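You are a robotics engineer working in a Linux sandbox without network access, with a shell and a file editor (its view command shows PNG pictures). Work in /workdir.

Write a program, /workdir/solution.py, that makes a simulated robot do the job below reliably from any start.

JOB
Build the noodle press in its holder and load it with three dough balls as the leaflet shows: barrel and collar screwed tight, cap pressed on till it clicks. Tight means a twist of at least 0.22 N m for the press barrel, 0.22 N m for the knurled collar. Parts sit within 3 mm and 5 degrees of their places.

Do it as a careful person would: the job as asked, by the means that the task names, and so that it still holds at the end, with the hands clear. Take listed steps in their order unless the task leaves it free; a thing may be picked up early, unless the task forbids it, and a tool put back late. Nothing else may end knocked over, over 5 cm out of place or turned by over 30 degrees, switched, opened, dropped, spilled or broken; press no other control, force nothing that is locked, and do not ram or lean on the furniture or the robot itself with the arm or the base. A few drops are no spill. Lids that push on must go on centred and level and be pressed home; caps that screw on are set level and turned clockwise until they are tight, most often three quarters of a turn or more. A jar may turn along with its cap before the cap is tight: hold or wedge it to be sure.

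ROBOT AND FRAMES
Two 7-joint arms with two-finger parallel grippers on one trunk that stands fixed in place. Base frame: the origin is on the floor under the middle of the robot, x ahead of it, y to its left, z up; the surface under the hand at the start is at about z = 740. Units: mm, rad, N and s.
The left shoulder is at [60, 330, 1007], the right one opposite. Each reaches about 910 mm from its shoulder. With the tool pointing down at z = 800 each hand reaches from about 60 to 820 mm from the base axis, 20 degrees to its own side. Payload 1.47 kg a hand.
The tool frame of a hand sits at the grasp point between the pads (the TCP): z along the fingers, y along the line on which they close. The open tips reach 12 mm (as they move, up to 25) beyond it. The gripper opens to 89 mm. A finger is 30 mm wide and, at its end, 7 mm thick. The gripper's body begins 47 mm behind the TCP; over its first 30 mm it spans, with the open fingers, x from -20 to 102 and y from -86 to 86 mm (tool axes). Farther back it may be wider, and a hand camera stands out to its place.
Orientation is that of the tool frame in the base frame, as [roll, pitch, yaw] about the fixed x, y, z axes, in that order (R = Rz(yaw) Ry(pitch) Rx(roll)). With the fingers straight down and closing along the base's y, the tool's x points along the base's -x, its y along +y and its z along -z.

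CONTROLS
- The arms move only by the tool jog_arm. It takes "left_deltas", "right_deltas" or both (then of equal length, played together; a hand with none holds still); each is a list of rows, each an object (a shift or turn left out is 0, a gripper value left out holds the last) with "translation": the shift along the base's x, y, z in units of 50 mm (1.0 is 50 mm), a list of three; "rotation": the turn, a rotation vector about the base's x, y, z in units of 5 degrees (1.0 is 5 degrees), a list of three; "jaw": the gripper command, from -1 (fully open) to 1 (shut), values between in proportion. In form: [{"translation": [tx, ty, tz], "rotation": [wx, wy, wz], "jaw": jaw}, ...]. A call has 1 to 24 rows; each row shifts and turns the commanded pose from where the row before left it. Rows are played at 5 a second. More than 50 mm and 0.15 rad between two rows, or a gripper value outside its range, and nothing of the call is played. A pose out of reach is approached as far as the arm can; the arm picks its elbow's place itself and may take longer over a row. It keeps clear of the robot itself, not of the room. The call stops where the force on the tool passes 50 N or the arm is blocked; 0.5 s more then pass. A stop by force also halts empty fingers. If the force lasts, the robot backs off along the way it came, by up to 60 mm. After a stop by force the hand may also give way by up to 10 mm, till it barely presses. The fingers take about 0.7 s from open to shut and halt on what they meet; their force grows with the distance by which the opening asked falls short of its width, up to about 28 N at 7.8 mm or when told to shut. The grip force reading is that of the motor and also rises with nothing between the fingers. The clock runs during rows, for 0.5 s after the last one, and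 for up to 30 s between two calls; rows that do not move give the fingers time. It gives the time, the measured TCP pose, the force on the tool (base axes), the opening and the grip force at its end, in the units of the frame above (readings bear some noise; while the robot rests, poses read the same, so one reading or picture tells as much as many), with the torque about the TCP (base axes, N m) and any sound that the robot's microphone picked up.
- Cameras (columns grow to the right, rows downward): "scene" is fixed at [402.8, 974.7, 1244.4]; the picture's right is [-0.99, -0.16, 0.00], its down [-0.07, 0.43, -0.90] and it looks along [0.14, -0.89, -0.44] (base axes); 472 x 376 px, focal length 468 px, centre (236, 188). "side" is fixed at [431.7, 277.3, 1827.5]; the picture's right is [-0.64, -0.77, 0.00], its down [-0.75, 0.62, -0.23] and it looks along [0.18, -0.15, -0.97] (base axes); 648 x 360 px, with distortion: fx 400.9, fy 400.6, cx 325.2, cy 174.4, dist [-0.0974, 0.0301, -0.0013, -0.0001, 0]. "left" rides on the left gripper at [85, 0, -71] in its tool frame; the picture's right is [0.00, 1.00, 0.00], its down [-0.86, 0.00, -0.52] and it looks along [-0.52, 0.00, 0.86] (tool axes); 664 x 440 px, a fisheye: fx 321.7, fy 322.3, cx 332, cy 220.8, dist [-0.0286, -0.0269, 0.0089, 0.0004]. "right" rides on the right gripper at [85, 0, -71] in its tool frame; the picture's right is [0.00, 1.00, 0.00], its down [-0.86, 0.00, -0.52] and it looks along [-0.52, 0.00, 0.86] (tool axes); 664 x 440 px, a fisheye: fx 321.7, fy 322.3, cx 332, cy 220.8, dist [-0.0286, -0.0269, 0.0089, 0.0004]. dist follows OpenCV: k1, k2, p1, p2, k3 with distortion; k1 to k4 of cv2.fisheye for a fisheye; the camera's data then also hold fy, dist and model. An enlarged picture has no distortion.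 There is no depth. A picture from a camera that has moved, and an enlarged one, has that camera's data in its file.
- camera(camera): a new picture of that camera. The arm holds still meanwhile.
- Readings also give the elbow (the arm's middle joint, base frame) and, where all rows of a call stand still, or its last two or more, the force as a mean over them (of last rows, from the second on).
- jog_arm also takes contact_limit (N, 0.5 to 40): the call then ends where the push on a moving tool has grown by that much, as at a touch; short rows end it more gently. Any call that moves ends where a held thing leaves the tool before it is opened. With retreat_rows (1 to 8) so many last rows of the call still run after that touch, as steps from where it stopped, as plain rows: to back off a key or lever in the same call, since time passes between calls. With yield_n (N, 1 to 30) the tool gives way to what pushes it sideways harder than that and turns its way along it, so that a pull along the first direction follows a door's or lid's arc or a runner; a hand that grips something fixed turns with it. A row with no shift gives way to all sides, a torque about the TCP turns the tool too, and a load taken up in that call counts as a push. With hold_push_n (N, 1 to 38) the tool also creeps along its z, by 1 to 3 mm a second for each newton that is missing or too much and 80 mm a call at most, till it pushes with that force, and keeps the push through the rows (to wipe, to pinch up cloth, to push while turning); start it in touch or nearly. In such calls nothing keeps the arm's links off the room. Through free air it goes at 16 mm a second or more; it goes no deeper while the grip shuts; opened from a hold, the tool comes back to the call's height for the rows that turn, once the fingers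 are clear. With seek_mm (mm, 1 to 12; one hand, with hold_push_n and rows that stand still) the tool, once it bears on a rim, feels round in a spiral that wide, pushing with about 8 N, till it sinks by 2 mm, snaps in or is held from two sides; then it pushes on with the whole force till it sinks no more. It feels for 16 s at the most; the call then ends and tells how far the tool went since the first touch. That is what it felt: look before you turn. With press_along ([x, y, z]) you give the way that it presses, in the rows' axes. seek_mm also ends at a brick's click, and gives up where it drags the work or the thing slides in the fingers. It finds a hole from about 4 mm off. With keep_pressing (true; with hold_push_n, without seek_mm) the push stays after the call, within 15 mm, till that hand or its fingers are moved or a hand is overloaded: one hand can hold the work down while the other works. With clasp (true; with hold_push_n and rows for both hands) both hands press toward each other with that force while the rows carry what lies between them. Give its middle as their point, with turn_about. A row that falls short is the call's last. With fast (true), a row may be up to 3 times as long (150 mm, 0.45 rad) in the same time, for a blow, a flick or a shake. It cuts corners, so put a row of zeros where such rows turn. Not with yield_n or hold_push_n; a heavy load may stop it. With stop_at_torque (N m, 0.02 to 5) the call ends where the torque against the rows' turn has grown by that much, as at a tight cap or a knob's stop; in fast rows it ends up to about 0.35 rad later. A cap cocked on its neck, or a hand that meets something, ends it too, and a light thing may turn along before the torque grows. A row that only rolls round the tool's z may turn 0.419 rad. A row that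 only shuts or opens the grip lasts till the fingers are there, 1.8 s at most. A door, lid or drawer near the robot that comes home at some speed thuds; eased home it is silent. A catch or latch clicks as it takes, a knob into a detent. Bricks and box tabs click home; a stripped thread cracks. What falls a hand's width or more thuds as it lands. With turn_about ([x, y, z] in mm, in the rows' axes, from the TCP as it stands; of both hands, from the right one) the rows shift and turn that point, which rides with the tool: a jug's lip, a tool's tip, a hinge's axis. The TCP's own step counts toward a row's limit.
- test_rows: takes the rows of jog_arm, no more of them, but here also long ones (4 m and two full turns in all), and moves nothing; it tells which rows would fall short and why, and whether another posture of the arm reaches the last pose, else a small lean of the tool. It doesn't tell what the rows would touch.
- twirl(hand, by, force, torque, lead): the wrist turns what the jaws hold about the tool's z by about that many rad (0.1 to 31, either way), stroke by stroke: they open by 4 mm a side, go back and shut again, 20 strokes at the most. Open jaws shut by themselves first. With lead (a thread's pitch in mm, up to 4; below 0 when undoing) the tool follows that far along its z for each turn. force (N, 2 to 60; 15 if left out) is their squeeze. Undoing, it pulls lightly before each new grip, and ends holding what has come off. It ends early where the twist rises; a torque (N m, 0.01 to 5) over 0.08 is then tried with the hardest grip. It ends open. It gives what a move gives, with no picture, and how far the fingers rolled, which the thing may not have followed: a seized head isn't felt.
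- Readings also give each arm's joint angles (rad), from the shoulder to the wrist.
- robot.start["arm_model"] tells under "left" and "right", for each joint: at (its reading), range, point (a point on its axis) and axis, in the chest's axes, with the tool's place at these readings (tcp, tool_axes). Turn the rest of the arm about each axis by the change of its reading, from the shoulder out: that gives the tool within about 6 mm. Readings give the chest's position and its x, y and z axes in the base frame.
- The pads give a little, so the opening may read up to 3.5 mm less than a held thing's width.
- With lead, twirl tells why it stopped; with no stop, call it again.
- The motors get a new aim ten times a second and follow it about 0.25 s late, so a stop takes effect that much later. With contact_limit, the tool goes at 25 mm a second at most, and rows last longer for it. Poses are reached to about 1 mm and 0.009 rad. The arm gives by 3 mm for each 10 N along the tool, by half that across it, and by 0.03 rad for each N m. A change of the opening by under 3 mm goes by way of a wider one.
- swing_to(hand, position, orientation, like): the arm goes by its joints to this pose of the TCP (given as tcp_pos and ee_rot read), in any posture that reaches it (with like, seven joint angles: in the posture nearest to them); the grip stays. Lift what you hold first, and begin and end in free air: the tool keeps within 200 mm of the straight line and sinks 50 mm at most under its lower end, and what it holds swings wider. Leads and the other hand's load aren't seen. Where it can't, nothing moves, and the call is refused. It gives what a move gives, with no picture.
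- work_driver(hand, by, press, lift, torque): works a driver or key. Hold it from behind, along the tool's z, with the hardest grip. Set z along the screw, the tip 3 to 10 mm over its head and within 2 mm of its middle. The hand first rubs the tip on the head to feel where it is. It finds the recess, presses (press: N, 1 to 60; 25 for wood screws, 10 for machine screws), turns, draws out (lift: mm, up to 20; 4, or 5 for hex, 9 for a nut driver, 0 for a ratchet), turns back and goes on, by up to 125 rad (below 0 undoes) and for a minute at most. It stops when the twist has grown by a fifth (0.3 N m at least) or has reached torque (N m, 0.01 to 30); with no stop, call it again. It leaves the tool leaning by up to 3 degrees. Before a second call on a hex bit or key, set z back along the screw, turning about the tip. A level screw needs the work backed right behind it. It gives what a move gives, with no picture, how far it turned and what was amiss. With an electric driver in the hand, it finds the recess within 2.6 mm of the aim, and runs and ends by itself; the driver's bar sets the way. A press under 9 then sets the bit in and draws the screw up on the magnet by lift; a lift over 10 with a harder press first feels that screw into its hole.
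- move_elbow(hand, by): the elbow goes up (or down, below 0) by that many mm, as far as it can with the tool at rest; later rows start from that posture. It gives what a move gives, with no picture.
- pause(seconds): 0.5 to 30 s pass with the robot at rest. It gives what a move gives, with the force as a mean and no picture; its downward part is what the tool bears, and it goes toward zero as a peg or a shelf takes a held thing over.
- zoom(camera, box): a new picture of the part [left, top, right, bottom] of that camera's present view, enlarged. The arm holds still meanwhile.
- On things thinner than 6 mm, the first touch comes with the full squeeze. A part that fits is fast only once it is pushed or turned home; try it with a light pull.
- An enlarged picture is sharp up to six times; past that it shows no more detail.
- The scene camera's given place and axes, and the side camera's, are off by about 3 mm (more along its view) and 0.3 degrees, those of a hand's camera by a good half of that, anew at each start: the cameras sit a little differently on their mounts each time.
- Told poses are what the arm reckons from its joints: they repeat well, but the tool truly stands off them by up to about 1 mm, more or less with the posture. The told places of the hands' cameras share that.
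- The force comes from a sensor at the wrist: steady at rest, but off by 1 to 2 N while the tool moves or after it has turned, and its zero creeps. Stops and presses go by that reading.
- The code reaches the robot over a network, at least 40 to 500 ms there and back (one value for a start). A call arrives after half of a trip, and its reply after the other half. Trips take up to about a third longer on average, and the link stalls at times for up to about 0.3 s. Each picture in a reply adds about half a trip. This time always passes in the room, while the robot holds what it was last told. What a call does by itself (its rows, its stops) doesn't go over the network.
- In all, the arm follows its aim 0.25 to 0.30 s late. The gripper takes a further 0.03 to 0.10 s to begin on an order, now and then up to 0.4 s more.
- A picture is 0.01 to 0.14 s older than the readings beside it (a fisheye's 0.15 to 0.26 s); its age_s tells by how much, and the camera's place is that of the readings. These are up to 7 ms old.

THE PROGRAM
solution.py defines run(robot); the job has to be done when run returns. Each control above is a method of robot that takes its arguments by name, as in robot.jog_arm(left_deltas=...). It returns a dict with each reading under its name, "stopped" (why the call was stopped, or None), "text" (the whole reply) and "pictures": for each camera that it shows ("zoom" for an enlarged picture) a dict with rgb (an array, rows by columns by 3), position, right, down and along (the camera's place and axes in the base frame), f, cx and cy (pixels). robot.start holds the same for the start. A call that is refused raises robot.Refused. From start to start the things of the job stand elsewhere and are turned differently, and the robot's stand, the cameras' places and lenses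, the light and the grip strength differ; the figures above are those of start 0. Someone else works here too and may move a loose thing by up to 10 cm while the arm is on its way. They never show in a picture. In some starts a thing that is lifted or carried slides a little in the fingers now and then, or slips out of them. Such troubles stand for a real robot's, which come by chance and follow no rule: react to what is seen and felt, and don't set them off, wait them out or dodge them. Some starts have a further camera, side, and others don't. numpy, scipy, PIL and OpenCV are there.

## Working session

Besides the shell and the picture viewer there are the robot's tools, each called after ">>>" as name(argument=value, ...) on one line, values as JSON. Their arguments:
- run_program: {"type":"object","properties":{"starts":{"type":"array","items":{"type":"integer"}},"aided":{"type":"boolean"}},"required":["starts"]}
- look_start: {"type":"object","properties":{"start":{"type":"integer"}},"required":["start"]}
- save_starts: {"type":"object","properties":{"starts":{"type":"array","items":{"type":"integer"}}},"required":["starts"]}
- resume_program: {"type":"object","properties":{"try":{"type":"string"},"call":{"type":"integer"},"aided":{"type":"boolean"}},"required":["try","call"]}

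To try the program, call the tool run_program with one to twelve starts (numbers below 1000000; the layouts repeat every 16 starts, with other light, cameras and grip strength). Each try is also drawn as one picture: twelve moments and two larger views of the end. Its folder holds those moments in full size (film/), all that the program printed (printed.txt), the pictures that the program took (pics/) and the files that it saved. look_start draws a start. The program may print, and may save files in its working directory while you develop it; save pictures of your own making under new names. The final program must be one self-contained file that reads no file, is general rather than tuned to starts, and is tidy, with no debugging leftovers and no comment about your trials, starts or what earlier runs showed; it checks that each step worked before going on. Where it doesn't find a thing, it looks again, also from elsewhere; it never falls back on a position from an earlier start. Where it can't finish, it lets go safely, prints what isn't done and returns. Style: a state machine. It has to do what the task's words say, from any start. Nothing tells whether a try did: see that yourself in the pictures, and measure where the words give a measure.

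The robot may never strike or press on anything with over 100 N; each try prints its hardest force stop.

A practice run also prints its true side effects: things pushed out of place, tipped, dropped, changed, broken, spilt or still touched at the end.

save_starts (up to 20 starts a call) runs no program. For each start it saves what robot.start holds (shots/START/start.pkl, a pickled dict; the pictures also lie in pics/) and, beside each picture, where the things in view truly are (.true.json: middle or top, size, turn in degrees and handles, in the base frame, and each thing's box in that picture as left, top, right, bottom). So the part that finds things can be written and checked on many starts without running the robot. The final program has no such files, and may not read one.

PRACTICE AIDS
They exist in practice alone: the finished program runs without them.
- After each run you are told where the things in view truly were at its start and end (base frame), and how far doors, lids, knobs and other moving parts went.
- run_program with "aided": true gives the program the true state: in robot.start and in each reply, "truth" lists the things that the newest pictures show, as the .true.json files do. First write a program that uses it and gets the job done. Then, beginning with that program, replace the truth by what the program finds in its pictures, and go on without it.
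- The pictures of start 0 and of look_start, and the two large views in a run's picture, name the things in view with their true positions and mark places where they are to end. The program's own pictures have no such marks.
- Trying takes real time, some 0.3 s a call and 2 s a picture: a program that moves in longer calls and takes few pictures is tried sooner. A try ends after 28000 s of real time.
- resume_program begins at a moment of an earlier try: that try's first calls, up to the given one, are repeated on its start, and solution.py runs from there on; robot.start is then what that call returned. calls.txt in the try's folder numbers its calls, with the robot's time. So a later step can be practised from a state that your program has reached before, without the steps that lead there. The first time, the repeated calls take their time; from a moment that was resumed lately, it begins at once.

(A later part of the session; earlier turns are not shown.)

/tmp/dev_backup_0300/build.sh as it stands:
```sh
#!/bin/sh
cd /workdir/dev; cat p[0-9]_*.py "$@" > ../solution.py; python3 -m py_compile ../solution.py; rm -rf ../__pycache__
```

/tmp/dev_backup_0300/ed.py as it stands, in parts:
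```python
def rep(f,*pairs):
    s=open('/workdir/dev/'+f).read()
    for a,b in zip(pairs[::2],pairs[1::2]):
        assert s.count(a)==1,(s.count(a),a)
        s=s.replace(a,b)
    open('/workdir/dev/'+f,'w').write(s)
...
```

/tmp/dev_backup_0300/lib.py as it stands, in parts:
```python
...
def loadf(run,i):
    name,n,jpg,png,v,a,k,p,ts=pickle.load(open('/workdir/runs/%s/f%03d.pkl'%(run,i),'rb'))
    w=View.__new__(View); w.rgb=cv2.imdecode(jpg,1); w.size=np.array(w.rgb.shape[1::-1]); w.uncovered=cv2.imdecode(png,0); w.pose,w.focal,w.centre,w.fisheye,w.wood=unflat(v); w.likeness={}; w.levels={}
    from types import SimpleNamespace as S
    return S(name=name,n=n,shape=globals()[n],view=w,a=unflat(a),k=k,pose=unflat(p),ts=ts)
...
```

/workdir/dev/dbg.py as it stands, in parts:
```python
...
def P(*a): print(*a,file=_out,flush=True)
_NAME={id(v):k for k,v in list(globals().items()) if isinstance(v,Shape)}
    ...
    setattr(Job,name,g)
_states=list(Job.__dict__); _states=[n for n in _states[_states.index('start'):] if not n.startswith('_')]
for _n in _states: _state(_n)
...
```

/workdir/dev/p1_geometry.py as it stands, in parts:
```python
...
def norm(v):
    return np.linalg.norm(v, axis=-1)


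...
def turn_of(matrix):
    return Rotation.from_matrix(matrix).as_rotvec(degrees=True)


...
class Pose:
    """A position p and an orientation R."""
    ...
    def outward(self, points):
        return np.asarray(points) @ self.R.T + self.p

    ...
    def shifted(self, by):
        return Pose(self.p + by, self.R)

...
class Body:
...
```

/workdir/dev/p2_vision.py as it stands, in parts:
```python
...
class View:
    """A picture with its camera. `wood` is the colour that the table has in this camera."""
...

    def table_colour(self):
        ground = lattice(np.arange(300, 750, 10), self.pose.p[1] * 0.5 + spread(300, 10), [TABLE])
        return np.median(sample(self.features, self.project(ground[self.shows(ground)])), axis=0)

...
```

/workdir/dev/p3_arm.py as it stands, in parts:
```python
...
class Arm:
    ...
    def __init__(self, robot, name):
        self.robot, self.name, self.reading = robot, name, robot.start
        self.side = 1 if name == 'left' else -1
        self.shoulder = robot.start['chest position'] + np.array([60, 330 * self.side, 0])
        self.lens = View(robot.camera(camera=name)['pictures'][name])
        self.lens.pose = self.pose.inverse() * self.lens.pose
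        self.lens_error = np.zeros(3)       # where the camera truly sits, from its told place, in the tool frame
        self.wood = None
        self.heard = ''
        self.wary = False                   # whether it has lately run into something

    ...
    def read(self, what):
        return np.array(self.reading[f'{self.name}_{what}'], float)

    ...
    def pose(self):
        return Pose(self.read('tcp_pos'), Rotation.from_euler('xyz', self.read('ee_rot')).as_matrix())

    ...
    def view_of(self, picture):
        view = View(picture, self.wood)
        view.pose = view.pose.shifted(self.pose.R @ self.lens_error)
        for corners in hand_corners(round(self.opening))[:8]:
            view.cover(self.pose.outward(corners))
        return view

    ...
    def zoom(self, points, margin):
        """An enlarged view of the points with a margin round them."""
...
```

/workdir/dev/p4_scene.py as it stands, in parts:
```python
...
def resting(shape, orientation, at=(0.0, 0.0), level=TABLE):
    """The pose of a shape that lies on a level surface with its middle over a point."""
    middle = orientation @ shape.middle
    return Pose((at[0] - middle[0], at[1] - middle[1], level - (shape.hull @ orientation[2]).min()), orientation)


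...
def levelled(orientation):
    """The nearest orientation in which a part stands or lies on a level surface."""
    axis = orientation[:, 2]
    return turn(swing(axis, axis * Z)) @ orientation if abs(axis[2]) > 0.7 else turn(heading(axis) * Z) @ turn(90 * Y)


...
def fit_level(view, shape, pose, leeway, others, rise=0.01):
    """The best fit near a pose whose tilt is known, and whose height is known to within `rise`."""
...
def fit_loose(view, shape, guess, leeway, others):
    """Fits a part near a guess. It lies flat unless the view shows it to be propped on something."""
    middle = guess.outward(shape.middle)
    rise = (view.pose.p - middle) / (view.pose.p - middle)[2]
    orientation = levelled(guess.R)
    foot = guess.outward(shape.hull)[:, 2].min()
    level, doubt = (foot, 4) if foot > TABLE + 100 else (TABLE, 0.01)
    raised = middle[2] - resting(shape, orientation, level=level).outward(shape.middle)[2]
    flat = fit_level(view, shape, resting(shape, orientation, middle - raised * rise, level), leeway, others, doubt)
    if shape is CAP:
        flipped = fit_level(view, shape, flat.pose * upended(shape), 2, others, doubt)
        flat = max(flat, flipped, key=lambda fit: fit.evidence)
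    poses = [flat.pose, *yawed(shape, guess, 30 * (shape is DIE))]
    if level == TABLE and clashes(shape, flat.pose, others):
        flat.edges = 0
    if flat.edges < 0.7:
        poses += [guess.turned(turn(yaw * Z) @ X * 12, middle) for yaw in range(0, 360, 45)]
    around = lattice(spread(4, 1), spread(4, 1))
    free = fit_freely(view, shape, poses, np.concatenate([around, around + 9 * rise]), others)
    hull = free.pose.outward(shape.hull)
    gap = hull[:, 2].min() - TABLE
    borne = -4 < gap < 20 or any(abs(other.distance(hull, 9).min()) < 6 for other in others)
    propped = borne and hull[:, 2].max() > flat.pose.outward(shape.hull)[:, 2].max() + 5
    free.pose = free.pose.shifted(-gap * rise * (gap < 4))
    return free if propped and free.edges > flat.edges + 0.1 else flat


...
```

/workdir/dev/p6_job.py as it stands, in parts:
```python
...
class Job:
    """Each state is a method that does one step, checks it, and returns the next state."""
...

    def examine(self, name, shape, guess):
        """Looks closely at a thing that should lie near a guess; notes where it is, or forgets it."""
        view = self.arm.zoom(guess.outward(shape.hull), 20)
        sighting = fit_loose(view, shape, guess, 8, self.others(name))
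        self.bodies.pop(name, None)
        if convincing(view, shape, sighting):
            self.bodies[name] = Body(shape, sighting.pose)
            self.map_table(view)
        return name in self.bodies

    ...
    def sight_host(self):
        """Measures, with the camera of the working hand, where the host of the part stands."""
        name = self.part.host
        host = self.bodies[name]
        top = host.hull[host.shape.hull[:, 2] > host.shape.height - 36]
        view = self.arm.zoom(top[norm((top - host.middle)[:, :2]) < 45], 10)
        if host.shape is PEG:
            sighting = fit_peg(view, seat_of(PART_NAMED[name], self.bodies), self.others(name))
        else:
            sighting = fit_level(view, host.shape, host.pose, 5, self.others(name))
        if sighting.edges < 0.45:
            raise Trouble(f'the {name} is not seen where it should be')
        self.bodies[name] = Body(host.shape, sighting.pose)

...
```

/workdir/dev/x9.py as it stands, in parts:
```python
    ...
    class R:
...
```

```bash
cd /workdir/dev
cat > t28.py <<'E'
from lib import *
import sys,multiprocessing as mp
cv2.setNumThreads(1)
def one(run):
    out=[]
    for i in range(9,400):
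        try: F=loadf(run,i)
        except FileNotFoundError: break
        if F.name not in('fit_loose','fit_level','fit_peg_'): continue
        mid=F.pose.outward(F.shape.middle)
        if F.ts:
            t=min(F.ts,key=lambda t:norm(t['centre']-mid))
            if norm(t['centre']-mid)>12 or F.pose.tilt>10: continue
            z=t['foot_top_z'][0]+F.shape.height/2 if not t['tilt'] else t['centre'][2]
        elif F.n=='HOLDER': z=752.6
        else: continue
        rise=(F.view.pose.p-mid)/(F.view.pose.p-mid)[2]
        s=max((fit_level(F.view,F.shape,F.pose.shifted(rise*dz),2,F.a[2],rise=5) for dz in (-4,0,4)),key=lambda s:s.edges)
        out.append((run,i,F.name,F.n,norm(F.view.pose.p-F.pose.outward(F.shape.height*Z)),s.pose.outward(F.shape.middle)[2]-z,s.edges))
    return out
runs=[os.path.basename(r) for p in ('036','043','044') for r in sorted(glob.glob(f'/workdir/runs/{p}_*'))]
with mp.Pool(os.cpu_count()) as p: R=sum(p.map(one,runs),[])
pickle.dump(R,open('/tmp/t28.pkl','wb'))
for run in runs:
    print(run[4:],' '.join(f"{r[3][:2].lower() if r[2]=='fit_loose' else r[3][:1]}{r[5]:+.1f}" for r in R if r[0]==run and r[4]<230)[:230])
for key in sorted({(r[2],r[3],r[4]<230) for r in R}):
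    v=np.array([r[4:] for r in R if (r[2],r[3],r[4]<230)==key and '50' not in r[0]]); print(key,len(v),'range %.0f'%v[:,0].mean(),'dz %.1f sd %.1f max %.1f'%(v[:,1].mean(),v[:,1].std(),abs(v[:,1]).max()),'e %.2f'%v[:,2].mean())
E
nproc; time OMP_NUM_THREADS=1 OPENBLAS_NUM_THREADS=1 python3 t28.py
```

```text
2
start39 ri+0.9 H-1.3 di+0.0 R-0.4 R+0.1 ba-0.6 R+0.5 co+0.6 co+0.1 yo+0.1 B-0.2 B+0.1 co+0.2 B+0.8 ba-0.9 B+0.0 B+0.6 ba-0.1 B+0.8 B+0.4 ba+0.7 B+0.9 B+0.9 pe-1.3 B+1.2 ba+1.3 P-0.8 ca+0.1 P+0.2
start40 pe-0.1 ri+1.0 H+0.2 di+0.6 R+0.8 se+0.5 R+1.2 ba+0.3 R+1.5 pe-0.3 pe-0.8 yo-0.3 yo-1.7 yo-0.2 B+0.7 co+0.3 B+1.1 ba-1.8 B+1.2 B+0.2 ba+0.7 B+0.9 B+0.9 ba-0.1 B+1.4 B+1.7 pe-0.6 B+1.3 ba-0.4 ba+0.9 ba+0.5 P-0.3 ca-0.3 P+5.4
start41 ri+0.7 H+0.5 di+0.5 R+1.5 R+1.6 ba+1.4 R+2.0 ba+0.4 ba-0.3 yo+1.5 B+1.3 co+1.4 B+1.3 ba+0.8 B+1.5 B+1.8 ba+1.7 B+1.4 B+1.8 ba+0.0 B+1.4 B+2.4 pe-0.9 B+1.9 ba+0.8 ba+1.0 ba+0.6 P-0.5 ca-0.8 ca+0.1 P+1.9
start42 ba+0.4 ri+0.4 H+0.0 di+1.1 R+1.2 se+1.5 se-2.3 R+1.6 ba+0.6 R+2.0 ca-0.5 ca+0.0 ca+0.0 ca-0.1 yo+0.3 B+0.9 co+1.3 B+1.2 ba+1.1 B+1.4 B+0.1 ba+1.1 B+1.0 B+1.2 ba+0.4 B+1.2 B+1.5 pe-0.7 B+1.4 ba+1.0 P-1.3 ca+0.5 P+7.6
start43 pe-1.2 ri+1.0 H-0.2 di+0.5 R+1.1 se+0.5 R+1.3 ba+1.4 R+1.8 ca+0.9 ca+0.3 yo+0.5 B+1.4 co+0.8 co-0.1 co-0.2 B+1.3 ba-0.9 B+0.5 B+1.3 ba+0.4 B+0.7 B+1.6 ba-0.5 B+1.5 B+1.8 pe+0.3 B+1.1 ba+2.1 P-0.4 ca+0.0 P+0.8
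start44 ri+0.8 ri+0.7 ri+1.2 H-0.1 di+0.8 ba-1.5 di-0.2 di+0.8 R+0.9 se+2.1 R+1.9 ba+0.9 R+1.9 ba+0.1 ba+1.0 yo+0.4 B+0.5 co+0.9 B+1.0 ba-0.5 B+1.0 B+1.6 ba+0.7 B+1.1 B+2.2 ba-0.2 B+1.2 B+1.9 pe-1.3 pe-1.7 pe-1.2 pe-1.1 B+1.0 ba+0.3 P-1.5
start45 ri+0.8 H+0.1 di+0.3 R+1.0 R+1.5 ba+0.2 R+1.5 ba+1.3 ba+0.2 ca+0.2 ca+0.3 yo-0.3 B+0.9 co+0.8 B+0.9 ba-0.4 B+1.0 B+0.8 ba+1.2 B+1.0 B+1.1 ba+0.2 B+1.0 B+1.3 pe+0.3 B+1.6 ba+1.9 P-1.0 ca-0.2 P-1.3
start36 pe-0.6 ri+1.8 ri+1.2 H+0.8 di+0.5 R+1.7 se+1.5 se+1.9 se+0.7 R+2.0 ba+0.1 R+2.4 ba-1.6 ba-0.2 ca-2.7 ca-0.3 ca-0.4 ca-1.0 yo-0.9 yo+0.8 B+1.6 co+0.1 co+0.1 co+0.2 co+0.8 B+0.9 ba+1.6 B+1.4 B+1.7 ba+0.2 B+0.9 B+1.1 ba+0.4 B+1.1 B+1
start37 ba+0.5 pe+0.6 ri+2.4 H+2.4 di+2.6 R+3.5 R+3.3 ba+2.4 R+3.6 ba-0.0 ba+0.5 yo+0.2 B+1.8 co-0.2 B+1.0 ba+0.8 B+1.3 B+1.0 ba-1.4 B+1.2 B+1.6 ba-0.1 B+1.6 B+2.1 pe+0.4 B+1.4 ba+1.7 P-0.7 ca+0.2 P+5.6
start46 ri+0.8 H+0.2 di+0.7 R+2.2 se+2.8 se+2.1 se+2.4 se+1.8 se+0.8 R+2.2 ba+1.2 R+2.4 ba-0.7 ba+0.2 yo+0.7 B+1.6 co-0.1 B+1.2 ba+0.1 B+1.3 B+1.2 ba+1.0 B+1.7 B+1.0 ba-0.3 B+1.2 B+1.2 pe-0.1 B+1.4 ba+0.1 ba+1.0 ba+0.5 P-0.2 ca-1.0 P+1.3
start47 ba+0.2 ri+1.0 H+0.0 di+0.6 R+1.1 se+1.7 se+1.1 R+1.1 ba+0.7 R+1.6 ba+1.1 ba+0.7 yo+0.2 B+0.9 co+0.3 B+1.2 ba+1.2 B+1.7 B+1.3 ba+0.2 B+1.4 B+1.2 ba+0.7 B+1.3 B+1.3 pe-1.1 B+1.0 ba+0.3 P-1.2 ca+0.2 P+0.8
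start48 ri+1.3 H+0.1 di+0.2 R+1.0 se+2.1 R+1.5 ba-0.1 R+1.7 ba-0.5 ba+0.7 yo-0.6 yo+0.5 B+0.9 co-0.4 co+1.1 co-0.2 B+1.4 ba+0.3 B+1.4 B+1.6 ba-0.0 B+1.6 B+1.3 ba-0.6 B+1.5 B+1.6 pe+0.1 B+1.8 P-2.5 ca+0.2 P+1.0
start49 ba-1.0 ri+1.7 H+0.7 di+0.7 R+0.4 se+0.3 R+0.6 ba+0.0 R+1.1 ba-0.3 ba+0.0 yo+1.5 B+0.3 co+0.3 B+0.5 ba-1.0 B+0.7 B+0.7 ba+1.1 B+1.7 B+1.6 ba+1.2 B+2.0 B+1.4 pe-0.9 B+1.9 ba+1.7 P-0.5 ca+0.8 P+1.0
start50 pe-0.4 ri+4.0 di+5.6 ri+4.8 ri+5.0 H+5.0 H+5.0 di+3.6 pe+6.1 pe+5.7 di+4.1 di+5.2 R+5.9 R+5.8 di+5.8 di+5.2 R+5.5 R+5.5 di+5.4 di+5.2 R+5.0 R+4.9 di+3.8 di+3.8 di+4.0 di+3.6 di+3.6 di+3.4 R+5.3 di+5.4 di+3.9 di+4.8 di+5.1 R+5.0 R+
start51 ri+0.8 H+0.0 di+0.8 R+0.7 se+0.8 R+1.9 ba+0.8 ba+0.6 ba+0.7 R+2.2 ba+0.3 ba-0.7 yo-1.2 B+0.9 B+1.0 co+0.3 B+0.8 ba+0.5 B+1.2 B+1.2 ba+1.0 B+1.3 B+1.0 ba-0.8 B+1.3 B+0.8 pe-1.3 B+0.9 ba+1.5 P-0.7 ca+0.1 P-0.4
start52 pe-0.7 ri+1.1 H+0.3 di-0.2 R+1.2 R+1.0 ba+1.0 R+1.7 ca-0.2 ca-0.4 yo-0.0 B+1.1 co+1.3 co+0.7 co-0.4 B+0.9 ba-0.1 B+1.0 B-0.6 ba+0.8 B+1.3 B+2.0 ba-0.4 B+1.1 B+0.7 pe-1.5 B+1.2 ba+1.3 ba+1.3 ba-0.2 P-0.6 ca+0.1 P+1.9
start53 ba+0.1 pe+0.1 ri+0.5 H-0.3 di+0.7 R+1.2 R+1.1 ba+0.3 R+1.1 ba-0.2 ba+0.2 yo+2.1 B+0.7 B+0.8 co+0.4 B+0.6 ba+1.0 B+1.7 B+1.6 ba-1.1 B+1.3 B+1.9 ba+0.6 B+1.4 B+1.0 pe-0.4 B+0.9 ba+1.3 P-0.8 ca+1.9 P-0.4
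start54 ri+0.8 H+0.0 di+1.0 R+1.2 se+1.0 se+1.0 ba+0.3 ba+0.6 se+1.3 R+1.2 ba+0.6 R+2.1 ba-0.2 ba-0.1 ca+1.0 ca-0.7 yo-0.6 yo-1.1 yo-0.2 B+0.8 co+0.3 B+1.2 ba-0.3 B+1.1 B+0.9 ba-0.9 B+1.1 B+0.4 ba-0.2 B+1.1 B+2.4 pe-0.4 B+1.6 ba+1.9 ba+1.
start55 ri+0.6 H+0.1 di+1.0 R+0.8 R+1.1 ba+0.7 R+1.6 co+0.2 co+0.4 yo-1.1 B+0.7 co+0.5 B+0.6 ba+0.4 B+1.0 B+1.2 ba-0.6 B+1.2 B+1.5 ba+0.6 B+1.2 B+1.0 pe-0.3 B+1.1 ba+1.4 P-1.3 ca+0.2 P+1.3
start56 pe-0.1 ri+0.5 H+0.0 di+0.5 R+0.7 se+0.5 R+1.0 ba+1.0 ba+0.2 ba-0.0 ba+0.6 R+1.5 pe-2.2 pe-1.2 yo-1.0 yo+0.0 yo-0.9 B+0.5 co-0.7 B+0.6 ba-1.6 B+1.7 B+1.5 ba+0.7 B+0.8 B+0.6 ba-0.1 B+1.1 B+1.0 pe-0.8 B+0.9 ba+2.7 ba+1.2 ba+1.0 P-0.8
start57 ri+1.3 H-0.1 di+0.7 R+0.8 R+0.9 ba-0.0 R+1.6 ba+0.4 ba+0.4 yo+0.2 yo+0.6 B+0.2 B+0.4 co+0.4 B+1.2 ba+0.0 B+1.2 B+0.9 ba-1.1 B+0.9 B+1.8 ba+0.1 B+0.9 B+1.7 pe-1.8 B+1.4 ba+1.2 ba+0.9 ba+0.2 P-0.9 ca-1.4 P+2.7
('fit_level', 'BARREL', np.True_) 184 range 134 dz 1.2 sd 0.5 max 2.4 e 0.88
('fit_level', 'HOLDER', np.False_) 10 range 251 dz -3.6 sd 0.6 max 4.3 e 0.88
('fit_level', 'HOLDER', np.True_) 20 range 139 dz 0.2 sd 0.6 max 2.4 e 0.91
('fit_level', 'RING', np.True_) 60 range 142 dz 1.4 sd 0.7 max 3.6 e 0.84
('fit_loose', 'BALL', np.False_) 76 range 365 dz -1.1 sd 1.5 max 5.0 e 0.94
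('fit_loose', 'BALL', np.True_) 88 range 166 dz 0.1 sd 0.8 max 1.8 e 0.95
('fit_loose', 'BAR', np.False_) 30 range 396 dz -0.5 sd 1.9 max 5.3 e 0.80
('fit_loose', 'BAR', np.True_) 32 range 172 dz 1.1 sd 0.7 max 2.7 e 0.91
('fit_loose', 'BARREL', np.False_) 19 range 286 dz 0.4 sd 1.1 max 2.3 e 0.83
('fit_loose', 'BARREL', np.True_) 31 range 171 dz 0.5 sd 0.6 max 2.4 e 0.87
('fit_loose', 'CAP', np.False_) 26 range 350 dz -1.1 sd 1.3 max 4.6 e 0.98
('fit_loose', 'CAP', np.True_) 37 range 167 dz -0.1 sd 0.7 max 2.7 e 0.93
('fit_loose', 'COLLAR', np.False_) 29 range 410 dz -0.6 sd 1.2 max 3.0 e 0.91
('fit_loose', 'COLLAR', np.True_) 33 range 164 dz 0.3 sd 0.5 max 1.4 e 0.93
('fit_loose', 'DIE', np.False_) 20 range 375 dz 0.3 sd 1.3 max 3.1 e 0.87
('fit_loose', 'DIE', np.True_) 22 range 166 dz 0.7 sd 0.5 max 2.6 e 0.92
('fit_loose', 'PEG', np.False_) 20 range 320 dz -1.5 sd 1.1 max 2.9 e 0.84
('fit_loose', 'PEG', np.True_) 34 range 167 dz -0.7 sd 0.7 max 2.2 e 0.85
('fit_loose', 'RING', np.False_) 21 range 353 dz 0.9 sd 1.0 max 2.4 e 0.82
('fit_loose', 'RING', np.True_) 23 range 164 dz 1.0 sd 0.4 max 2.4 e 0.87
('fit_loose', 'SEAL', np.False_) 13 range 368 dz 0.5 sd 1.3 max 2.9 e 0.92
('fit_loose', 'SEAL', np.True_) 22 range 167 dz 1.2 sd 1.0 max 2.8 e 0.90
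('fit_loose', 'YOKE', np.False_) 33 range 379 dz -0.6 sd 1.2 max 2.9 e 0.78
('fit_loose', 'YOKE', np.True_) 29 range 177 dz -0.0 sd 0.9 max 2.1 e 0.78
('fit_peg_', 'PEG', np.True_) 40 range 136 dz 0.4 sd 2.0 max 7.6 e 0.75
real	4m23.892s
user	7m20.989s
sys	0m25.247s
```

```bash
cd /workdir/dev; cat ed.py; python3 - <<'E'
from ed import *
rep('p3_arm.py',"""        self.lens = View(robot.camera""","""        self.sag = 0.0                      # how much lower the hand is than the arm reckons
        self.lens = View(robot.camera""")
rep('p3_arm.py',"""        return Pose(self.read('tcp_pos'), Rotation""","""        return Pose(self.read('tcp_pos') - self.sag * Z, Rotation""")
rep('p4_scene.py',"""    rise = (view.pose.p - middle) / (view.pose.p - middle)[2]
""","""    rise = view.rise(middle)
""")
rep('p2_vision.py',"""    def table_colour(self):""","""    def rise(self, point):
        \"\"\"The step that raises a point by 1 mm and leaves it where it is in the picture.\"\"\"
        return (self.pose.p - point) / (self.pose.p - point)[2]

    def table_colour(self):""")
rep('p6_job.py',"""    def examine(self, name, shape, guess):
        \"\"\"Looks closely at a thing that should lie near a guess; notes where it is, or forgets it.\"\"\"
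        view = self.arm.zoom(guess.outward(shape.hull), 20)
        sighting = fit_loose(view, shape, guess, 8, self.others(name))
""","""    def gauge(self, view, body, others):
        \"\"\"Corrects the height of the hand and its view by a near, level body; tells whether there was need to.

        The error in what an arm reckons changes by several mm when its shoulder swings into another posture.
        \"\"\"
        if norm(body.hull - view.pose.p).min() > 200:
            return False
        guesses = [body.pose.shifted((sag - self.arm.sag) * view.rise(body.middle)) for sag in (0, -5, 5)]
        best = max((fit_level(view, body.shape, guess, 5, others, 5) for guess in guesses), key=lambda fit: fit.edges)
        error = best.pose.p[2] - body.pose.p[2]
        if best.edges < 0.7 or -1.5 < error < 3 or abs(self.arm.sag + error) > 9:
            return False
        self.arm.sag += error
        view.pose = view.pose.shifted(-error * Z)
        return True

    def examine(self, name, shape, guess):
        \"\"\"Looks closely at a thing that should lie near a guess; notes where it is, or forgets it.\"\"\"
        view, others = self.arm.zoom(guess.outward(shape.hull), 20), self.others(name)
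        sighting = fit_loose(view, shape, guess, 8, others)
        on_table = resting(shape, levelled(sighting.pose.R), sighting.pose.outward(shape.middle))
        if norm(turn_of(on_table.R.T @ sighting.pose.R)) < 1.8 and self.gauge(view, Body(shape, on_table), others):
            sighting = fit_loose(view, shape, on_table, 8, others)
""")
rep('p6_job.py',"""        name = self.part.host
        host = self.bodies[name]
""","""        name = self.part.host
        host, others = self.bodies[name], self.others(name)
""")
rep('p6_job.py',"""self.bodies), self.others(name))
        else:
            sighting = fit_level(view, host.shape, host.pose, 5, self.others(name))
""","""self.bodies), others)
        else:
            self.gauge(view, host, others)
            sighting = fit_level(view, host.shape, host.pose, 5, others)
""")
rep('dbg.py',"""_states=list(Job.__dict__)""","""_gauge=Job.gauge
def _g(self,view,body,others):
    _depth[0]+=1; s=self.arm.sag
    try: r=_gauge(self,view,body,others)
    finally: _depth[0]-=1
    if r: P(f'     GAUGE {self.arm.name} {_NAME[id(body.shape)]} {s:.1f} -> {self.arm.sag:.1f}')
    return r
Job.gauge=_g
_states=list(Job.__dict__)""")
E
./build.sh dbg.py; awk 'length>120' p*.py
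```

```text
def rep(f,*pairs):
    s=open('/workdir/dev/'+f).read()
    for a,b in zip(pairs[::2],pairs[1::2]):
        assert s.count(a)==1,(s.count(a),a)
        s=s.replace(a,b)
    open('/workdir/dev/'+f,'w').write(s)
def between(f,a,b,new):
    s=open('/workdir/dev/'+f).read(); i=s.index(a); j=s.index(b,i+1) if b else len(s)
    open('/workdir/dev/'+f,'w').write(s[:i]+new+s[j:])
```

>>> run_program(starts=[50], aided=true)

```text
start 50: the program ran to its end; ended at 747 s after 395 calls; force stops 0; side effects: none; picture: runs/047_start50/film.png
truly, at the start (base frame, mm): six-sided die ring middle [544.0, 260.0, 757.0], turned -103.0 degrees; seven-hole die middle [564.0, 183.0, 747.0], turned -63.0 degrees; rubber seal middle [588.0, 400.0, 742.0], turned 96.0 degrees; dark handle yoke middle [769.0, 278.0, 749.0], turned -90.0 degrees; stiff dough ball middle [631.0, -96.0, 754.0], turned -165.0 degrees; stiff dough ball middle [465.0, 112.0, 754.0], turned -91.0 degrees; stiff dough ball middle [474.0, 18.0, 754.0], turned 141.0 degrees; plunger peg middle [534.0, 49.0, 792.0], turned -24.0 degrees; pale plunger bar middle [766.0, -65.0, 748.0], turned -98.0 degrees; press barrel middle [498.0, 455.0, 803.0], turned 132.0 degrees; knurled collar middle [400.0, 52.0, 747.0], turned 11.0 degrees; plunger cap middle [393.0, -59.0, 750.0], turned -34.0 degrees
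truly, at the end (base frame, mm): six-sided die ring middle [645.0, 119.0, 771.0], turned -150.0 degrees; seven-hole die middle [645.0, 119.0, 789.0], turned -29.0 degrees; rubber seal middle [588.0, 400.0, 742.0], turned 96.0 degrees; dark handle yoke middle [769.0, 278.0, 749.0], turned -90.0 degrees; stiff dough ball middle [631.0, -96.0, 754.0], turned -165.0 degrees; stiff dough ball middle [465.0, 112.0, 754.0], turned -91.0 degrees; stiff dough ball middle [474.0, 18.0, 754.0], turned 141.0 degrees; plunger peg middle [534.0, 49.0, 792.0], turned -24.0 degrees; pale plunger bar middle [766.0, -65.0, 748.0], turned -98.0 degrees; press barrel middle [411.0, 480.0, 803.0], turned 132.0 degrees; knurled collar middle [400.0, 52.0, 747.0], turned 11.0 degrees; plunger cap middle [393.0, -59.0, 750.0], turned -34.0 degrees
die: it is not properly between the fingers, which are 0 mm apart
die: it is not properly between the fingers, which are 0 mm apart
die: it is not properly between the fingers, which are 0 mm apart
seal: it is not properly between the fingers, which are 0 mm apart
seal: it is not properly between the fingers, which are 0 mm apart
seal: it is not properly between the fingers, which are 0 mm apart
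seal: it is not properly between the fingers, which are 0 mm apart
seal: it is not properly between the fingers, which are 0 mm apart
seal: it is not properly between the fingers, which are 0 mm apart
seal: it is not properly between the fingers, which are 0 mm apart
seal: it is not properly between the fingers, which are 0 mm apart
seal: it is not properly between the fingers, which are 0 mm apart
seal: it is not properly between the fingers, which are 0 mm apart
Not done: fitting the seal, fitting the barrel, fitting the yoke, fitting the collar, fitting the dough ball 1, fitting the dough ball 2, fitting the dough ball 3, fitting the peg, fitting the bar, fitting the cap.
```

```bash
cd /workdir/dev; sed -n '/choose/,$p' ../runs/047_start50/out.txt | grep -v "\] choose" | cut -c1-170 | head -70; grep -n GAUGE ../runs/047_start50/out.txt
```

```text
[58 t=96 cpu=23] approach die ring
     #26 fit_loose RING [545.4 257.6 762.4] tilt 0.7 yaw 16.7 e 0.91 c 0.86 err [ 1.4 -2.4  5.4] true tilt 0 yaw -103.0
     GAUGE left RING 0.0 -> 4.7
     #27 fit_loose RING [545.3 257.7 757.5] tilt 0.0 yaw 16.6 e 0.88 c 0.86 err [ 1.3 -2.3  0.5] true tilt 0 yaw -103.0
     plan left cost 0.1 grasp 0.0 lean 0 twist 160 open 64 
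[61 t=103 cpu=25] pick die ring
     weight [-0.4 -0.2 -3.6] grip 27.5
[69 t=116 cpu=25] carry die ring
     #28 refine RING [632.0 172.1 808.4] tilt 0.4 yaw -30.7 e 0.91 c 0.74 err [ 2.0 -1.9  5.4] true tilt 0 yaw -150.0
     #29 fit_freely RING [632.0 172.0 808.5] tilt 0.5 yaw -30.6 e 0.91 c 0.74 err [ 2.0 -2.0  5.5] true tilt 0 yaw -150.0
     #30 fit_level HOLDER [648.1 119.8 752.6] tilt 0.0 yaw 90.0 e 0.49 c 0.82 
     load [ 0.6  0.2 40.0] w 47.1 twist 120
[72 t=119 cpu=27] insert die ring
     78 jog_arm {'contact_limit': 4} [648.1, 119.7, 813.9] F [-0.7, -0.4, -3.1] w 47.1 touch
     #31 refine RING [648.2 119.4 786.8] tilt 0.5 yaw -30.4 e 0.89 c 0.71 err [ 1.2 -1.6  5.8] true tilt 0 yaw -150.0
     #32 fit_freely RING [648.2 119.4 786.8] tilt 0.5 yaw -30.5 e 0.89 c 0.73 err [ 1.2 -1.6  5.8] true tilt 0 yaw -150.0
     80 jog_arm {'hold_push_n': 6, 'seek_mm': 3} [646.3, 118.9, 804.4] F [-0.2, 0.0, -2.0] w 47.1 the left tool went since the first touch: [-2.6, -0.3, -9.9] stopped in 
     81 jog_arm {'contact_limit': 4} [646.5, 118.9, 804.4] F [0.4, 0.2, -2.3] w 47.1 touch
[81 t=135 cpu=28] release die ring
[84 t=139 cpu=28] check die ring
     #33 fit_freely RING [646.1 118.4 776.6] tilt 0.8 yaw 88.3 e 0.90 c 0.83 err [ 1.1 -1.6  5.6] true tilt 0 yaw -151.0
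[85 t=139 cpu=28] accept die ring
[85 t=139 cpu=28] approach die
     #34 fit_loose DIE [565.3 181.3 751.7] tilt 1.1 yaw -3.1 e 0.90 c 0.76 err [ 1.3 -1.7  4.7] true tilt 0 yaw -63.0
     GAUGE left DIE 4.7 -> 8.9
     #35 fit_loose DIE [564.9 181.3 747.0] tilt 0.0 yaw -3.3 e 0.88 c 0.76 err [ 0.9 -1.7  0.0] true tilt 0 yaw -63.0
     plan left cost 0.4 grasp 0.0 lean 0 twist 193 open 55 
[88 t=145 cpu=31] pick die
  TROUBLE it is not properly between the fingers, which are 0 mm apart
     weight [0.1 1.0 2.6] grip 22.2
[95 t=156 cpu=31] recover die
[97 t=161 cpu=31] search die
     #36 fit_loose DIE [562.8 180.6 747.0] tilt 0.0 yaw -2.9 e 0.58 c 0.76 err [-1.2 -1.4  0.0] true tilt 0 yaw -63.0
     #37 fit_loose DIE [482.0 -37.0 759.5] tilt 90.0 yaw -40.5 e 0.62 c 0.92 err [ -82.0 -219.0   12.5] true tilt 0 yaw -63.0
     #38 fit_loose DIE [562.8 180.5 747.0] tilt 0.0 yaw -3.0 e 0.58 c 0.76 err [-1.2 -1.5  0.0] true tilt 0 yaw -63.0
     #39 fit_loose DIE [462.5 -51.7 751.0] tilt 14.3 yaw -5.1 e 0.50 c 0.74 err [-101.5 -233.7    4.0] true tilt 0 yaw -63.0
     #40 fit_loose DIE [567.2 178.6 759.5] tilt 90.0 yaw -2.1 e 0.33 c 0.92 err [ 3.2 -3.4 12.5] true tilt 0 yaw -63.0
     #41 fit_loose DIE [564.7 181.0 752.1] tilt 0.6 yaw -2.9 e 0.93 c 0.82 err [ 0.7 -1.0  5.1] true tilt 0 yaw -63.0
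[107 t=175 cpu=40] approach die
     #42 fit_loose DIE [562.4 179.8 747.0] tilt 0.0 yaw -3.2 e 0.55 c 0.72 err [-1.6 -2.2  0.0] true tilt 0 yaw -63.0
     plan left cost 2.4 grasp 0.6 lean 15 twist 205 open 55 
[111 t=188 cpu=42] search die
     #43 fit_loose DIE [562.1 180.0 747.0] tilt 0.0 yaw -3.1 e 0.56 c 0.73 err [-1.9 -2.0  0.0] true tilt 0 yaw -63.0
     #44 fit_loose DIE [ 197.7 -698.2  759.5] tilt 90.0 yaw -103.1 e 0.13 c 1.00 err [-366.3 -880.2   12.5] true tilt 0 yaw -63.0
     #45 fit_loose DIE [169.5 642.0 759.5] tilt 90.0 yaw -154.6 e 0.13 c 0.95 err [-394.5  460.0   12.5] true tilt 0 yaw -63.0
     #46 fit_loose DIE [570.8 181.7 759.5] tilt 90.0 yaw -31.1 e 0.31 c 0.80 err [ 6.8 -0.3 12.5] true tilt 0 yaw -63.0
     #47 fit_loose BARREL [500.2 458.4 803.5] tilt 0.0 yaw 0.0 e 0.62 c 0.81 err [2.2 3.4 0.5] true tilt 0 yaw 132.0
     #48 fit_loose BALL [473.8  14.3 753.9] tilt 0.0 yaw -0.0 e 0.91 c 0.99 err [-0.2 -3.7 -0.1] true tilt 0 yaw 141.0
     #49 fit_loose BALL [466.1 109.9 753.9] tilt 0.0 yaw 0.0 e 0.91 c 0.99 err [ 1.1 -2.1 -0.1] true tilt 0 yaw -91.0
     #50 fit_loose PEG [535.4  45.6 792.5] tilt 0.0 yaw -0.0 e 0.81 c 0.95 err [ 1.4 -3.4  0.5] true tilt 0 yaw -24.0
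     #51 fit_loose DIE [564.7 181.0 752.7] tilt 0.2 yaw -2.9 e 0.97 c 0.99 err [ 0.7 -1.0  5.7] true tilt 0 yaw -63.0
     #52 fit_loose COLLAR [399.9  50.1 751.9] tilt 0.4 yaw 0.0 e 0.94 c 0.74 err [-0.1 -1.9  4.9] true tilt 0 yaw 11.0
     #53 fit_loose BALL [633.8 -97.1 753.8] tilt 0.0 yaw -0.0 e 0.90 c 0.97 err [ 2.8 -1.1 -0.2] true tilt 0 yaw -165.0
     #54 fit_loose CAP [394.8 -58.3 750.5] tilt 0.0 yaw -0.0 e 0.95 c 0.99 err [1.8 0.7 0.5] true tilt 0 yaw -34.0
     #55 fit_loose SEAL [590.0 398.9 748.3] tilt 2.6 yaw -0.0 e 0.91 c 1.00 err [ 2.0 -1.1  6.3] true tilt 0 yaw 96.0
     #56 fit_loose YOKE [771.5 275.8 753.8] tilt 1.0 yaw 90.2 e 0.83 c 0.94 err [ 2.5 -2.2  4.8] true tilt 0 yaw -90.0
[155 t=266 cpu=60] approach die
     #57 fit_loose DIE [566.3 180.7 752.5] tilt 0.7 yaw -2.8 e 0.94 c 0.72 err [ 2.3 -1.3  5.5] true tilt 0 yaw -63.0
     plan left cost 2.4 grasp 0.6 lean 15 twist 205 open 55 
[158 t=274 cpu=62] pick die
  TROUBLE it is not properly between the fingers, which are 0 mm apart
     weight [0.0 0.0 0.1] grip 22.8
[165 t=285 cpu=62] recover die
[167 t=289 cpu=62] search die
     #58 fit_loose DIE [566.0 180.5 752.0] tilt 0.7 yaw -2.9 e 0.95 c 0.73 err [ 2.0 -1.5  5.0] true tilt 0 yaw -63.0
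[168 t=289 cpu=64] approach die
     #59 fit_loose DIE [566.0 180.5 752.3] tilt 0.7 yaw -2.9 e 0.92 c 0.75 err [ 2.0 -1.5  5.3] true tilt 0 yaw -63.0
     plan left cost 3.1 grasp 0.6 lean 15 twist 165 open 55 
[171 t=296 cpu=67] pick die
  TROUBLE it is not properly between the fingers, which are 0 mm apart
34:     GAUGE left RING 0.0 -> 4.7
57:     GAUGE left DIE 4.7 -> 8.9
```

```bash
cd /workdir/dev; python3 - <<'E'
from ed import *
rep('p3_arm.py',"view.pose.shifted(self.pose.R @ self.lens_error)","view.pose.shifted(self.pose.R @ self.lens_error - self.sag * Z)")
E
./build.sh dbg.py
```

```text
(no output)
```

>>> run_program(starts=[50], aided=true)

```text
start 50: the program ran to its end; ended at 597 s after 322 calls; force stops 1, the hardest at 50 N; side effects: np seal on the floor; picture: runs/048_start50/film.png
truly, at the start (base frame, mm): six-sided die ring middle [544.0, 260.0, 757.0], turned -103.0 degrees; seven-hole die middle [564.0, 183.0, 747.0], turned -63.0 degrees; rubber seal middle [588.0, 400.0, 742.0], turned 96.0 degrees; dark handle yoke middle [769.0, 278.0, 749.0], turned -90.0 degrees; stiff dough ball middle [631.0, -96.0, 754.0], turned -165.0 degrees; stiff dough ball middle [465.0, 112.0, 754.0], turned -91.0 degrees; stiff dough ball middle [474.0, 18.0, 754.0], turned 141.0 degrees; plunger peg middle [534.0, 49.0, 792.0], turned -24.0 degrees; pale plunger bar middle [766.0, -65.0, 748.0], turned -98.0 degrees; press barrel middle [498.0, 455.0, 803.0], turned 132.0 degrees; knurled collar middle [400.0, 52.0, 747.0], turned 11.0 degrees; plunger cap middle [393.0, -59.0, 750.0], turned -34.0 degrees
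truly, at the end (base frame, mm): six-sided die ring middle [645.0, 121.0, 771.0], turned -150.0 degrees; seven-hole die middle [645.0, 121.0, 789.0], turned -91.0 degrees; rubber seal middle [247.0, 63.0, 25.0], turned 173.0 degrees; dark handle yoke middle [769.0, 278.0, 749.0], turned -90.0 degrees; stiff dough ball middle [631.0, -96.0, 754.0], turned -165.0 degrees; stiff dough ball middle [465.0, 112.0, 754.0], turned -91.0 degrees; stiff dough ball middle [474.0, 18.0, 754.0], turned 141.0 degrees; plunger peg middle [534.0, 49.0, 792.0], turned -24.0 degrees; pale plunger bar middle [766.0, -65.0, 748.0], turned -98.0 degrees; press barrel middle [498.0, 455.0, 803.0], turned 132.0 degrees; knurled collar middle [400.0, 52.0, 747.0], turned 11.0 degrees; plunger cap middle [393.0, -59.0, 750.0], turned -34.0 degrees
seal: it is not properly between the fingers, which are 0 mm apart
seal: it is not properly between the fingers, which are 4 mm apart
seal: it is not properly between the fingers, which are 0 mm apart
seal: it is not properly between the fingers, which are 34 mm apart
seal: it is not properly between the fingers, which are 0 mm apart
seal: it is not properly between the fingers, which are 0 mm apart
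seal: it does not sit on the press as it should
seal: it does not sit on the press as it should
seal: it does not sit on the press as it should
seal: it does not sit on the press as it should
Not done: fitting the seal, fitting the barrel, fitting the yoke, fitting the collar, fitting the dough ball 1, fitting the dough ball 2, fitting the dough ball 3, fitting the peg, fitting the bar, fitting the cap.
```

```bash
cd /workdir/dev; grep -n "GAUGE\|TROUBLE\|seek\|plan " ../runs/048_start50/out.txt | cut -c1-150
```

```text
32:     GAUGE left RING 0.0 -> 4.8
34:     plan left cost 0.1 grasp 0.0 lean 0 twist 160 open 64 
51:     plan left cost 0.4 grasp 0.0 lean 0 twist 193 open 55 
67:     plan left cost 4.2 grasp 0.0 lean 0 twist 173 open 73 
69:  TROUBLE it is not properly between the fingers, which are 0 mm apart
77:     plan left cost 2.7 grasp 0.6 lean 15 twist 133 open 73 
80:  TROUBLE it is not properly between the fingers, which are 4 mm apart
89:     plan left cost 1.3 grasp 0.0 lean 0 twist 127 open 73 
91:  TROUBLE it is not properly between the fingers, which are 0 mm apart
99:     plan left cost 2.7 grasp 0.6 lean 15 twist 214 open 73 
102:  TROUBLE it is not properly between the fingers, which are 34 mm apart
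111:     plan left cost 1.8 grasp 0.6 lean 15 twist 144 open 73 
113:  TROUBLE it is not properly between the fingers, which are 0 mm apart
122:     plan left cost 3.6 grasp 0.6 lean 15 twist 88 open 73 
124:  TROUBLE it is not properly between the fingers, which are 0 mm apart
134:  TROUBLE it does not sit on the press as it should
141:  TROUBLE it does not sit on the press as it should
148:  TROUBLE it does not sit on the press as it should
155:  TROUBLE it does not sit on the press as it should
```

```bash
cd /workdir/dev; sed -n '30,150p' ../runs/048_start50/out.txt | grep -v "\] choose" | cut -c1-200
```

```text
[56 t=98 cpu=26] approach die ring
     #24 fit_loose RING [545.9 257.5 762.4] tilt 0.7 yaw 16.7 e 0.90 c 0.86 err [ 1.9 -2.5  5.4] true tilt 0 yaw -103.0
     GAUGE left RING 0.0 -> 4.8
     #25 fit_loose RING [545.8 257.6 757.5] tilt 0.0 yaw 16.6 e 0.88 c 0.86 err [ 1.8 -2.4  0.5] true tilt 0 yaw -103.0
     plan left cost 0.1 grasp 0.0 lean 0 twist 160 open 64 
[59 t=106 cpu=28] pick die ring
     weight [ 0.3 -0.2 -3.9] grip 27.7
[63 t=115 cpu=28] carry die ring
     #26 refine RING [631.9 173.6 802.3] tilt 0.5 yaw -29.8 e 0.90 c 0.75 err [ 1.9 -1.4  0.3] true tilt 0 yaw -150.0
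     #27 fit_freely RING [631.9 173.5 802.3] tilt 0.6 yaw -29.8 e 0.90 c 0.75 err [ 1.9 -1.5  0.3] true tilt 0 yaw -150.0
     #28 fit_level HOLDER [646.7 118.3 752.6] tilt 0.0 yaw 89.8 e 0.88 c 0.88 
     load [ 0.1  0.3 44.4] w 47.6 twist 120
[66 t=118 cpu=30] insert die ring
     72 jog_arm {'contact_limit': 4} [646.7, 118.8, 805.5] F [-0.7, -0.3, -2.4] w 47.6 touch
[72 t=130 cpu=30] release die ring
[75 t=134 cpu=30] check die ring
     #29 fit_freely RING [646.5 118.2 772.4] tilt 0.8 yaw 89.4 e 0.88 c 0.83 err [ 1.5 -2.8  1.4] true tilt 0 yaw -150.0
[76 t=134 cpu=30] accept die ring
[76 t=134 cpu=31] approach die
     #30 fit_loose DIE [565.0 181.2 747.0] tilt 0.0 yaw -3.3 e 0.87 c 0.75 err [ 1.0 -1.8 -0.0] true tilt 0 yaw -63.0
     plan left cost 0.4 grasp 0.0 lean 0 twist 193 open 55 
[79 t=140 cpu=32] pick die
     weight [-0.5 -0.1 -0.4] grip 28.5
[87 t=152 cpu=32] carry die
     #31 refine DIE [599.4 145.9 815.7] tilt 0.4 yaw -30.5 e 0.95 c 0.69 err [ 1.4 -1.1  0.7] true tilt 0 yaw -90.0
     #32 fit_freely DIE [599.4 145.9 815.8] tilt 0.5 yaw -30.5 e 0.95 c 0.69 err [ 1.4 -1.1  0.8] true tilt 0 yaw -90.0
     #33 fit_level RING [646.5 118.9 771.5] tilt 0.0 yaw 89.6 e 0.84 c 0.85 err [ 1.5 -2.1  0.5] true tilt 0 yaw -150.0
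     load [-0.0  0.0 30.0] w 37.3 twist 169
[90 t=153 cpu=33] insert die
[94 t=162 cpu=33] release die
[97 t=165 cpu=33] check die
     #34 fit_freely DIE [647.0 119.7 790.3] tilt 0.7 yaw 88.9 e 0.90 c 0.76 err [ 2.0 -1.3  1.3] true tilt 0 yaw -91.0
[98 t=165 cpu=34] accept die
[98 t=165 cpu=34] approach seal
     #35 fit_loose SEAL [590.6 398.3 742.5] tilt 0.0 yaw 0.0 e 0.92 c 1.00 err [ 2.6 -1.7  0.5] true tilt 0 yaw 96.0
     plan left cost 4.2 grasp 0.0 lean 0 twist 173 open 73 
[101 t=175 cpu=39] pick seal
  TROUBLE it is not properly between the fingers, which are 0 mm apart
     weight [-0.9  0.0 -0.5] grip 20.4
[108 t=185 cpu=39] recover seal
[110 t=190 cpu=39] search seal
     #36 fit_loose SEAL [594.0 392.0 742.5] tilt 0.0 yaw 0.0 e 0.93 c 1.00 err [ 2.0 -1.0  0.5] true tilt 0 yaw 103.0
[111 t=190 cpu=40] approach seal
     #37 fit_loose SEAL [594.6 391.1 742.5] tilt 0.0 yaw 0.0 e 0.86 c 0.98 err [ 2.6 -1.9  0.5] true tilt 0 yaw 103.0
     plan left cost 2.7 grasp 0.6 lean 15 twist 133 open 73 
[114 t=195 cpu=41] pick seal
     121 jog_arm {} [592.8, 392.3, 770.3] F [0.3, -0.1, 0.5] w 4.4 stopped in row 2 (left hand): the held thing left the tool; the commanded pose is now the measured one
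  TROUBLE it is not properly between the fingers, which are 4 mm apart
     weight [ 0.3 -0.1  0.5] grip 25.6
[121 t=205 cpu=41] recover seal
[123 t=210 cpu=41] search seal
     #38 fit_loose SEAL [606.7 400.4 742.5] tilt 0.0 yaw 0.0 e 0.19 c 0.27 err [-5.3 -9.6  0.5] true tilt 0 yaw 96.0
     #39 fit_loose SEAL [614.8 407.6 742.5] tilt 0.0 yaw 0.0 e 0.84 c 0.97 err [ 2.8 -2.4  0.5] true tilt 0 yaw 96.0
[126 t=210 cpu=43] approach seal
     #40 fit_loose SEAL [614.3 409.4 742.5] tilt 0.0 yaw 0.0 e 0.90 c 1.00 err [ 2.3 -0.6  0.5] true tilt 0 yaw 96.0
     plan left cost 1.3 grasp 0.0 lean 0 twist 127 open 73 
[129 t=215 cpu=44] pick seal
  TROUBLE it is not properly between the fingers, which are 0 mm apart
     weight [ 0.0 -0.1  0.0] grip 20.5
[132 t=222 cpu=44] recover seal
[134 t=227 cpu=44] search seal
     #41 fit_loose SEAL [610.7 405.3 742.5] tilt 0.0 yaw 0.0 e 0.92 c 1.00 err [ 2.7 -0.7  0.5] true tilt 0 yaw 97.0
[135 t=227 cpu=45] approach seal
     #42 fit_loose SEAL [610.2 406.2 742.5] tilt 0.0 yaw 0.0 e 0.91 c 0.99 err [2.2 0.2 0.5] true tilt 0 yaw 97.0
     plan left cost 2.7 grasp 0.6 lean 15 twist 214 open 73 
[138 t=235 cpu=46] pick seal
     142 jog_arm {} [607.7, 405.1, 770.5] F [0.3, -0.1, 0.0] w 34.5 stopped in row 2 (left hand): the force on the tool passed its limit at 50 N (the readings are from after the stop); the commanded p
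  TROUBLE it is not properly between the fingers, which are 34 mm apart
     weight [ 0.3 -0.1  0.0] grip 0.0
[142 t=242 cpu=46] recover seal
[144 t=246 cpu=46] search seal
     #43 fit_loose SEAL [601.6 426.5 752.7] tilt 4.6 yaw -0.1 e 0.59 c 0.66 err [11.6  3.5 10.7] true tilt 0 yaw 101.0
     #44 fit_loose SEAL [592.3 422.9 742.5] tilt 0.0 yaw 0.0 e 0.89 c 0.98 err [ 2.3 -0.1  0.5] true tilt 0 yaw 101.0
[147 t=246 cpu=48] approach seal
     #45 fit_loose SEAL [592.4 421.4 742.5] tilt 0.0 yaw 0.0 e 0.87 c 1.00 err [ 2.4 -1.6  0.5] true tilt 0 yaw 101.0
     plan left cost 1.8 grasp 0.6 lean 15 twist 144 open 73 
[150 t=255 cpu=49] pick seal
  TROUBLE it is not properly between the fingers, which are 0 mm apart
     weight [-0.3  0.1  0.0] grip 22.2
[156 t=264 cpu=49] recover seal
[158 t=269 cpu=49] search seal
     #46 fit_loose SEAL [594.4 413.0 742.5] tilt 0.0 yaw 0.0 e 0.33 c 0.53 err [3.4 2.0 0.5] true tilt 0 yaw 93.0
     #47 fit_loose SEAL [593.7 409.2 742.5] tilt 0.0 yaw 0.0 e 0.83 c 0.99 err [ 2.7 -1.8  0.5] true tilt 0 yaw 93.0
[161 t=269 cpu=51] approach seal
     #48 fit_loose SEAL [593.2 408.4 742.5] tilt 0.0 yaw 0.0 e 0.88 c 1.00 err [ 2.2 -2.6  0.5] true tilt 0 yaw 93.0
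     plan left cost 3.6 grasp 0.6 lean 15 twist 88 open 73 
[164 t=279 cpu=56] pick seal
  TROUBLE it is not properly between the fingers, which are 0 mm apart
     weight [ 0.4 -0.8  1.0] grip 23.2
[171 t=290 cpu=56] recover seal
[173 t=294 cpu=56] search seal
     #49 fit_loose SEAL [601.1 416.9 742.5] tilt 0.0 yaw 0.0 e 0.05 c 0.09 err [  9.1  26.9 -69.5] true tilt 6 yaw 93.0
     182 jog_arm {} [268.9, 449.2, 1064.1] F [-0.6, -0.3, 0.1] w 72.9 heard: thud, thud
     183 jog_arm {} [560.9, -179.0, 1040.5] F [-0.3, -0.1, 0.0] w 88.8 heard: thud
[205 t=359 cpu=64] inspect seal
[207 t=366 cpu=64] check seal
     #50 fit_freely SEAL [645.5 120.2 772.7] tilt 9.8 yaw 89.3 e 0.62 c 0.00 err [398.5  56.2 747.7] true tilt 120 yaw 170.0
  TROUBLE it does not sit on the press as it should
[208 t=366 cpu=64] recover seal
[210 t=370 cpu=64] search seal
     #51 fit_loose SEAL [645.6 119.0 773.2] tilt 20.3 yaw 91.2 e 0.68 c 0.00 err [398.6  55.0 748.2] true tilt 120 yaw 170.0
[242 t=433 cpu=72] inspect seal
[244 t=439 cpu=72] check seal
     #52 fit_freely SEAL [647.1 119.6 776.0] tilt 10.2 yaw 89.7 e 0.62 c 0.00 err [400.1  56.6 751.0] true tilt 120 yaw 172.0
  TROUBLE it does not sit on the press as it should
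[245 t=439 cpu=72] recover seal
[247 t=443 cpu=72] search seal
     #53 fit_loose SEAL [647.0 114.8 778.7] tilt 23.0 yaw 89.6 e 0.45 c 0.00 err [400.0  51.8 753.7] true tilt 120 yaw 173.0
[279 t=506 cpu=80] inspect seal
[281 t=512 cpu=81] check seal
     #54 fit_freely SEAL [646.0 119.3 773.7] tilt 8.5 yaw 89.4 e 0.62 c 0.00 err [399.0  56.3 748.7] true tilt 120 yaw 173.0
  TROUBLE it does not sit on the press as it should
[282 t=512 cpu=81] recover seal
[284 t=517 cpu=81] search seal
```

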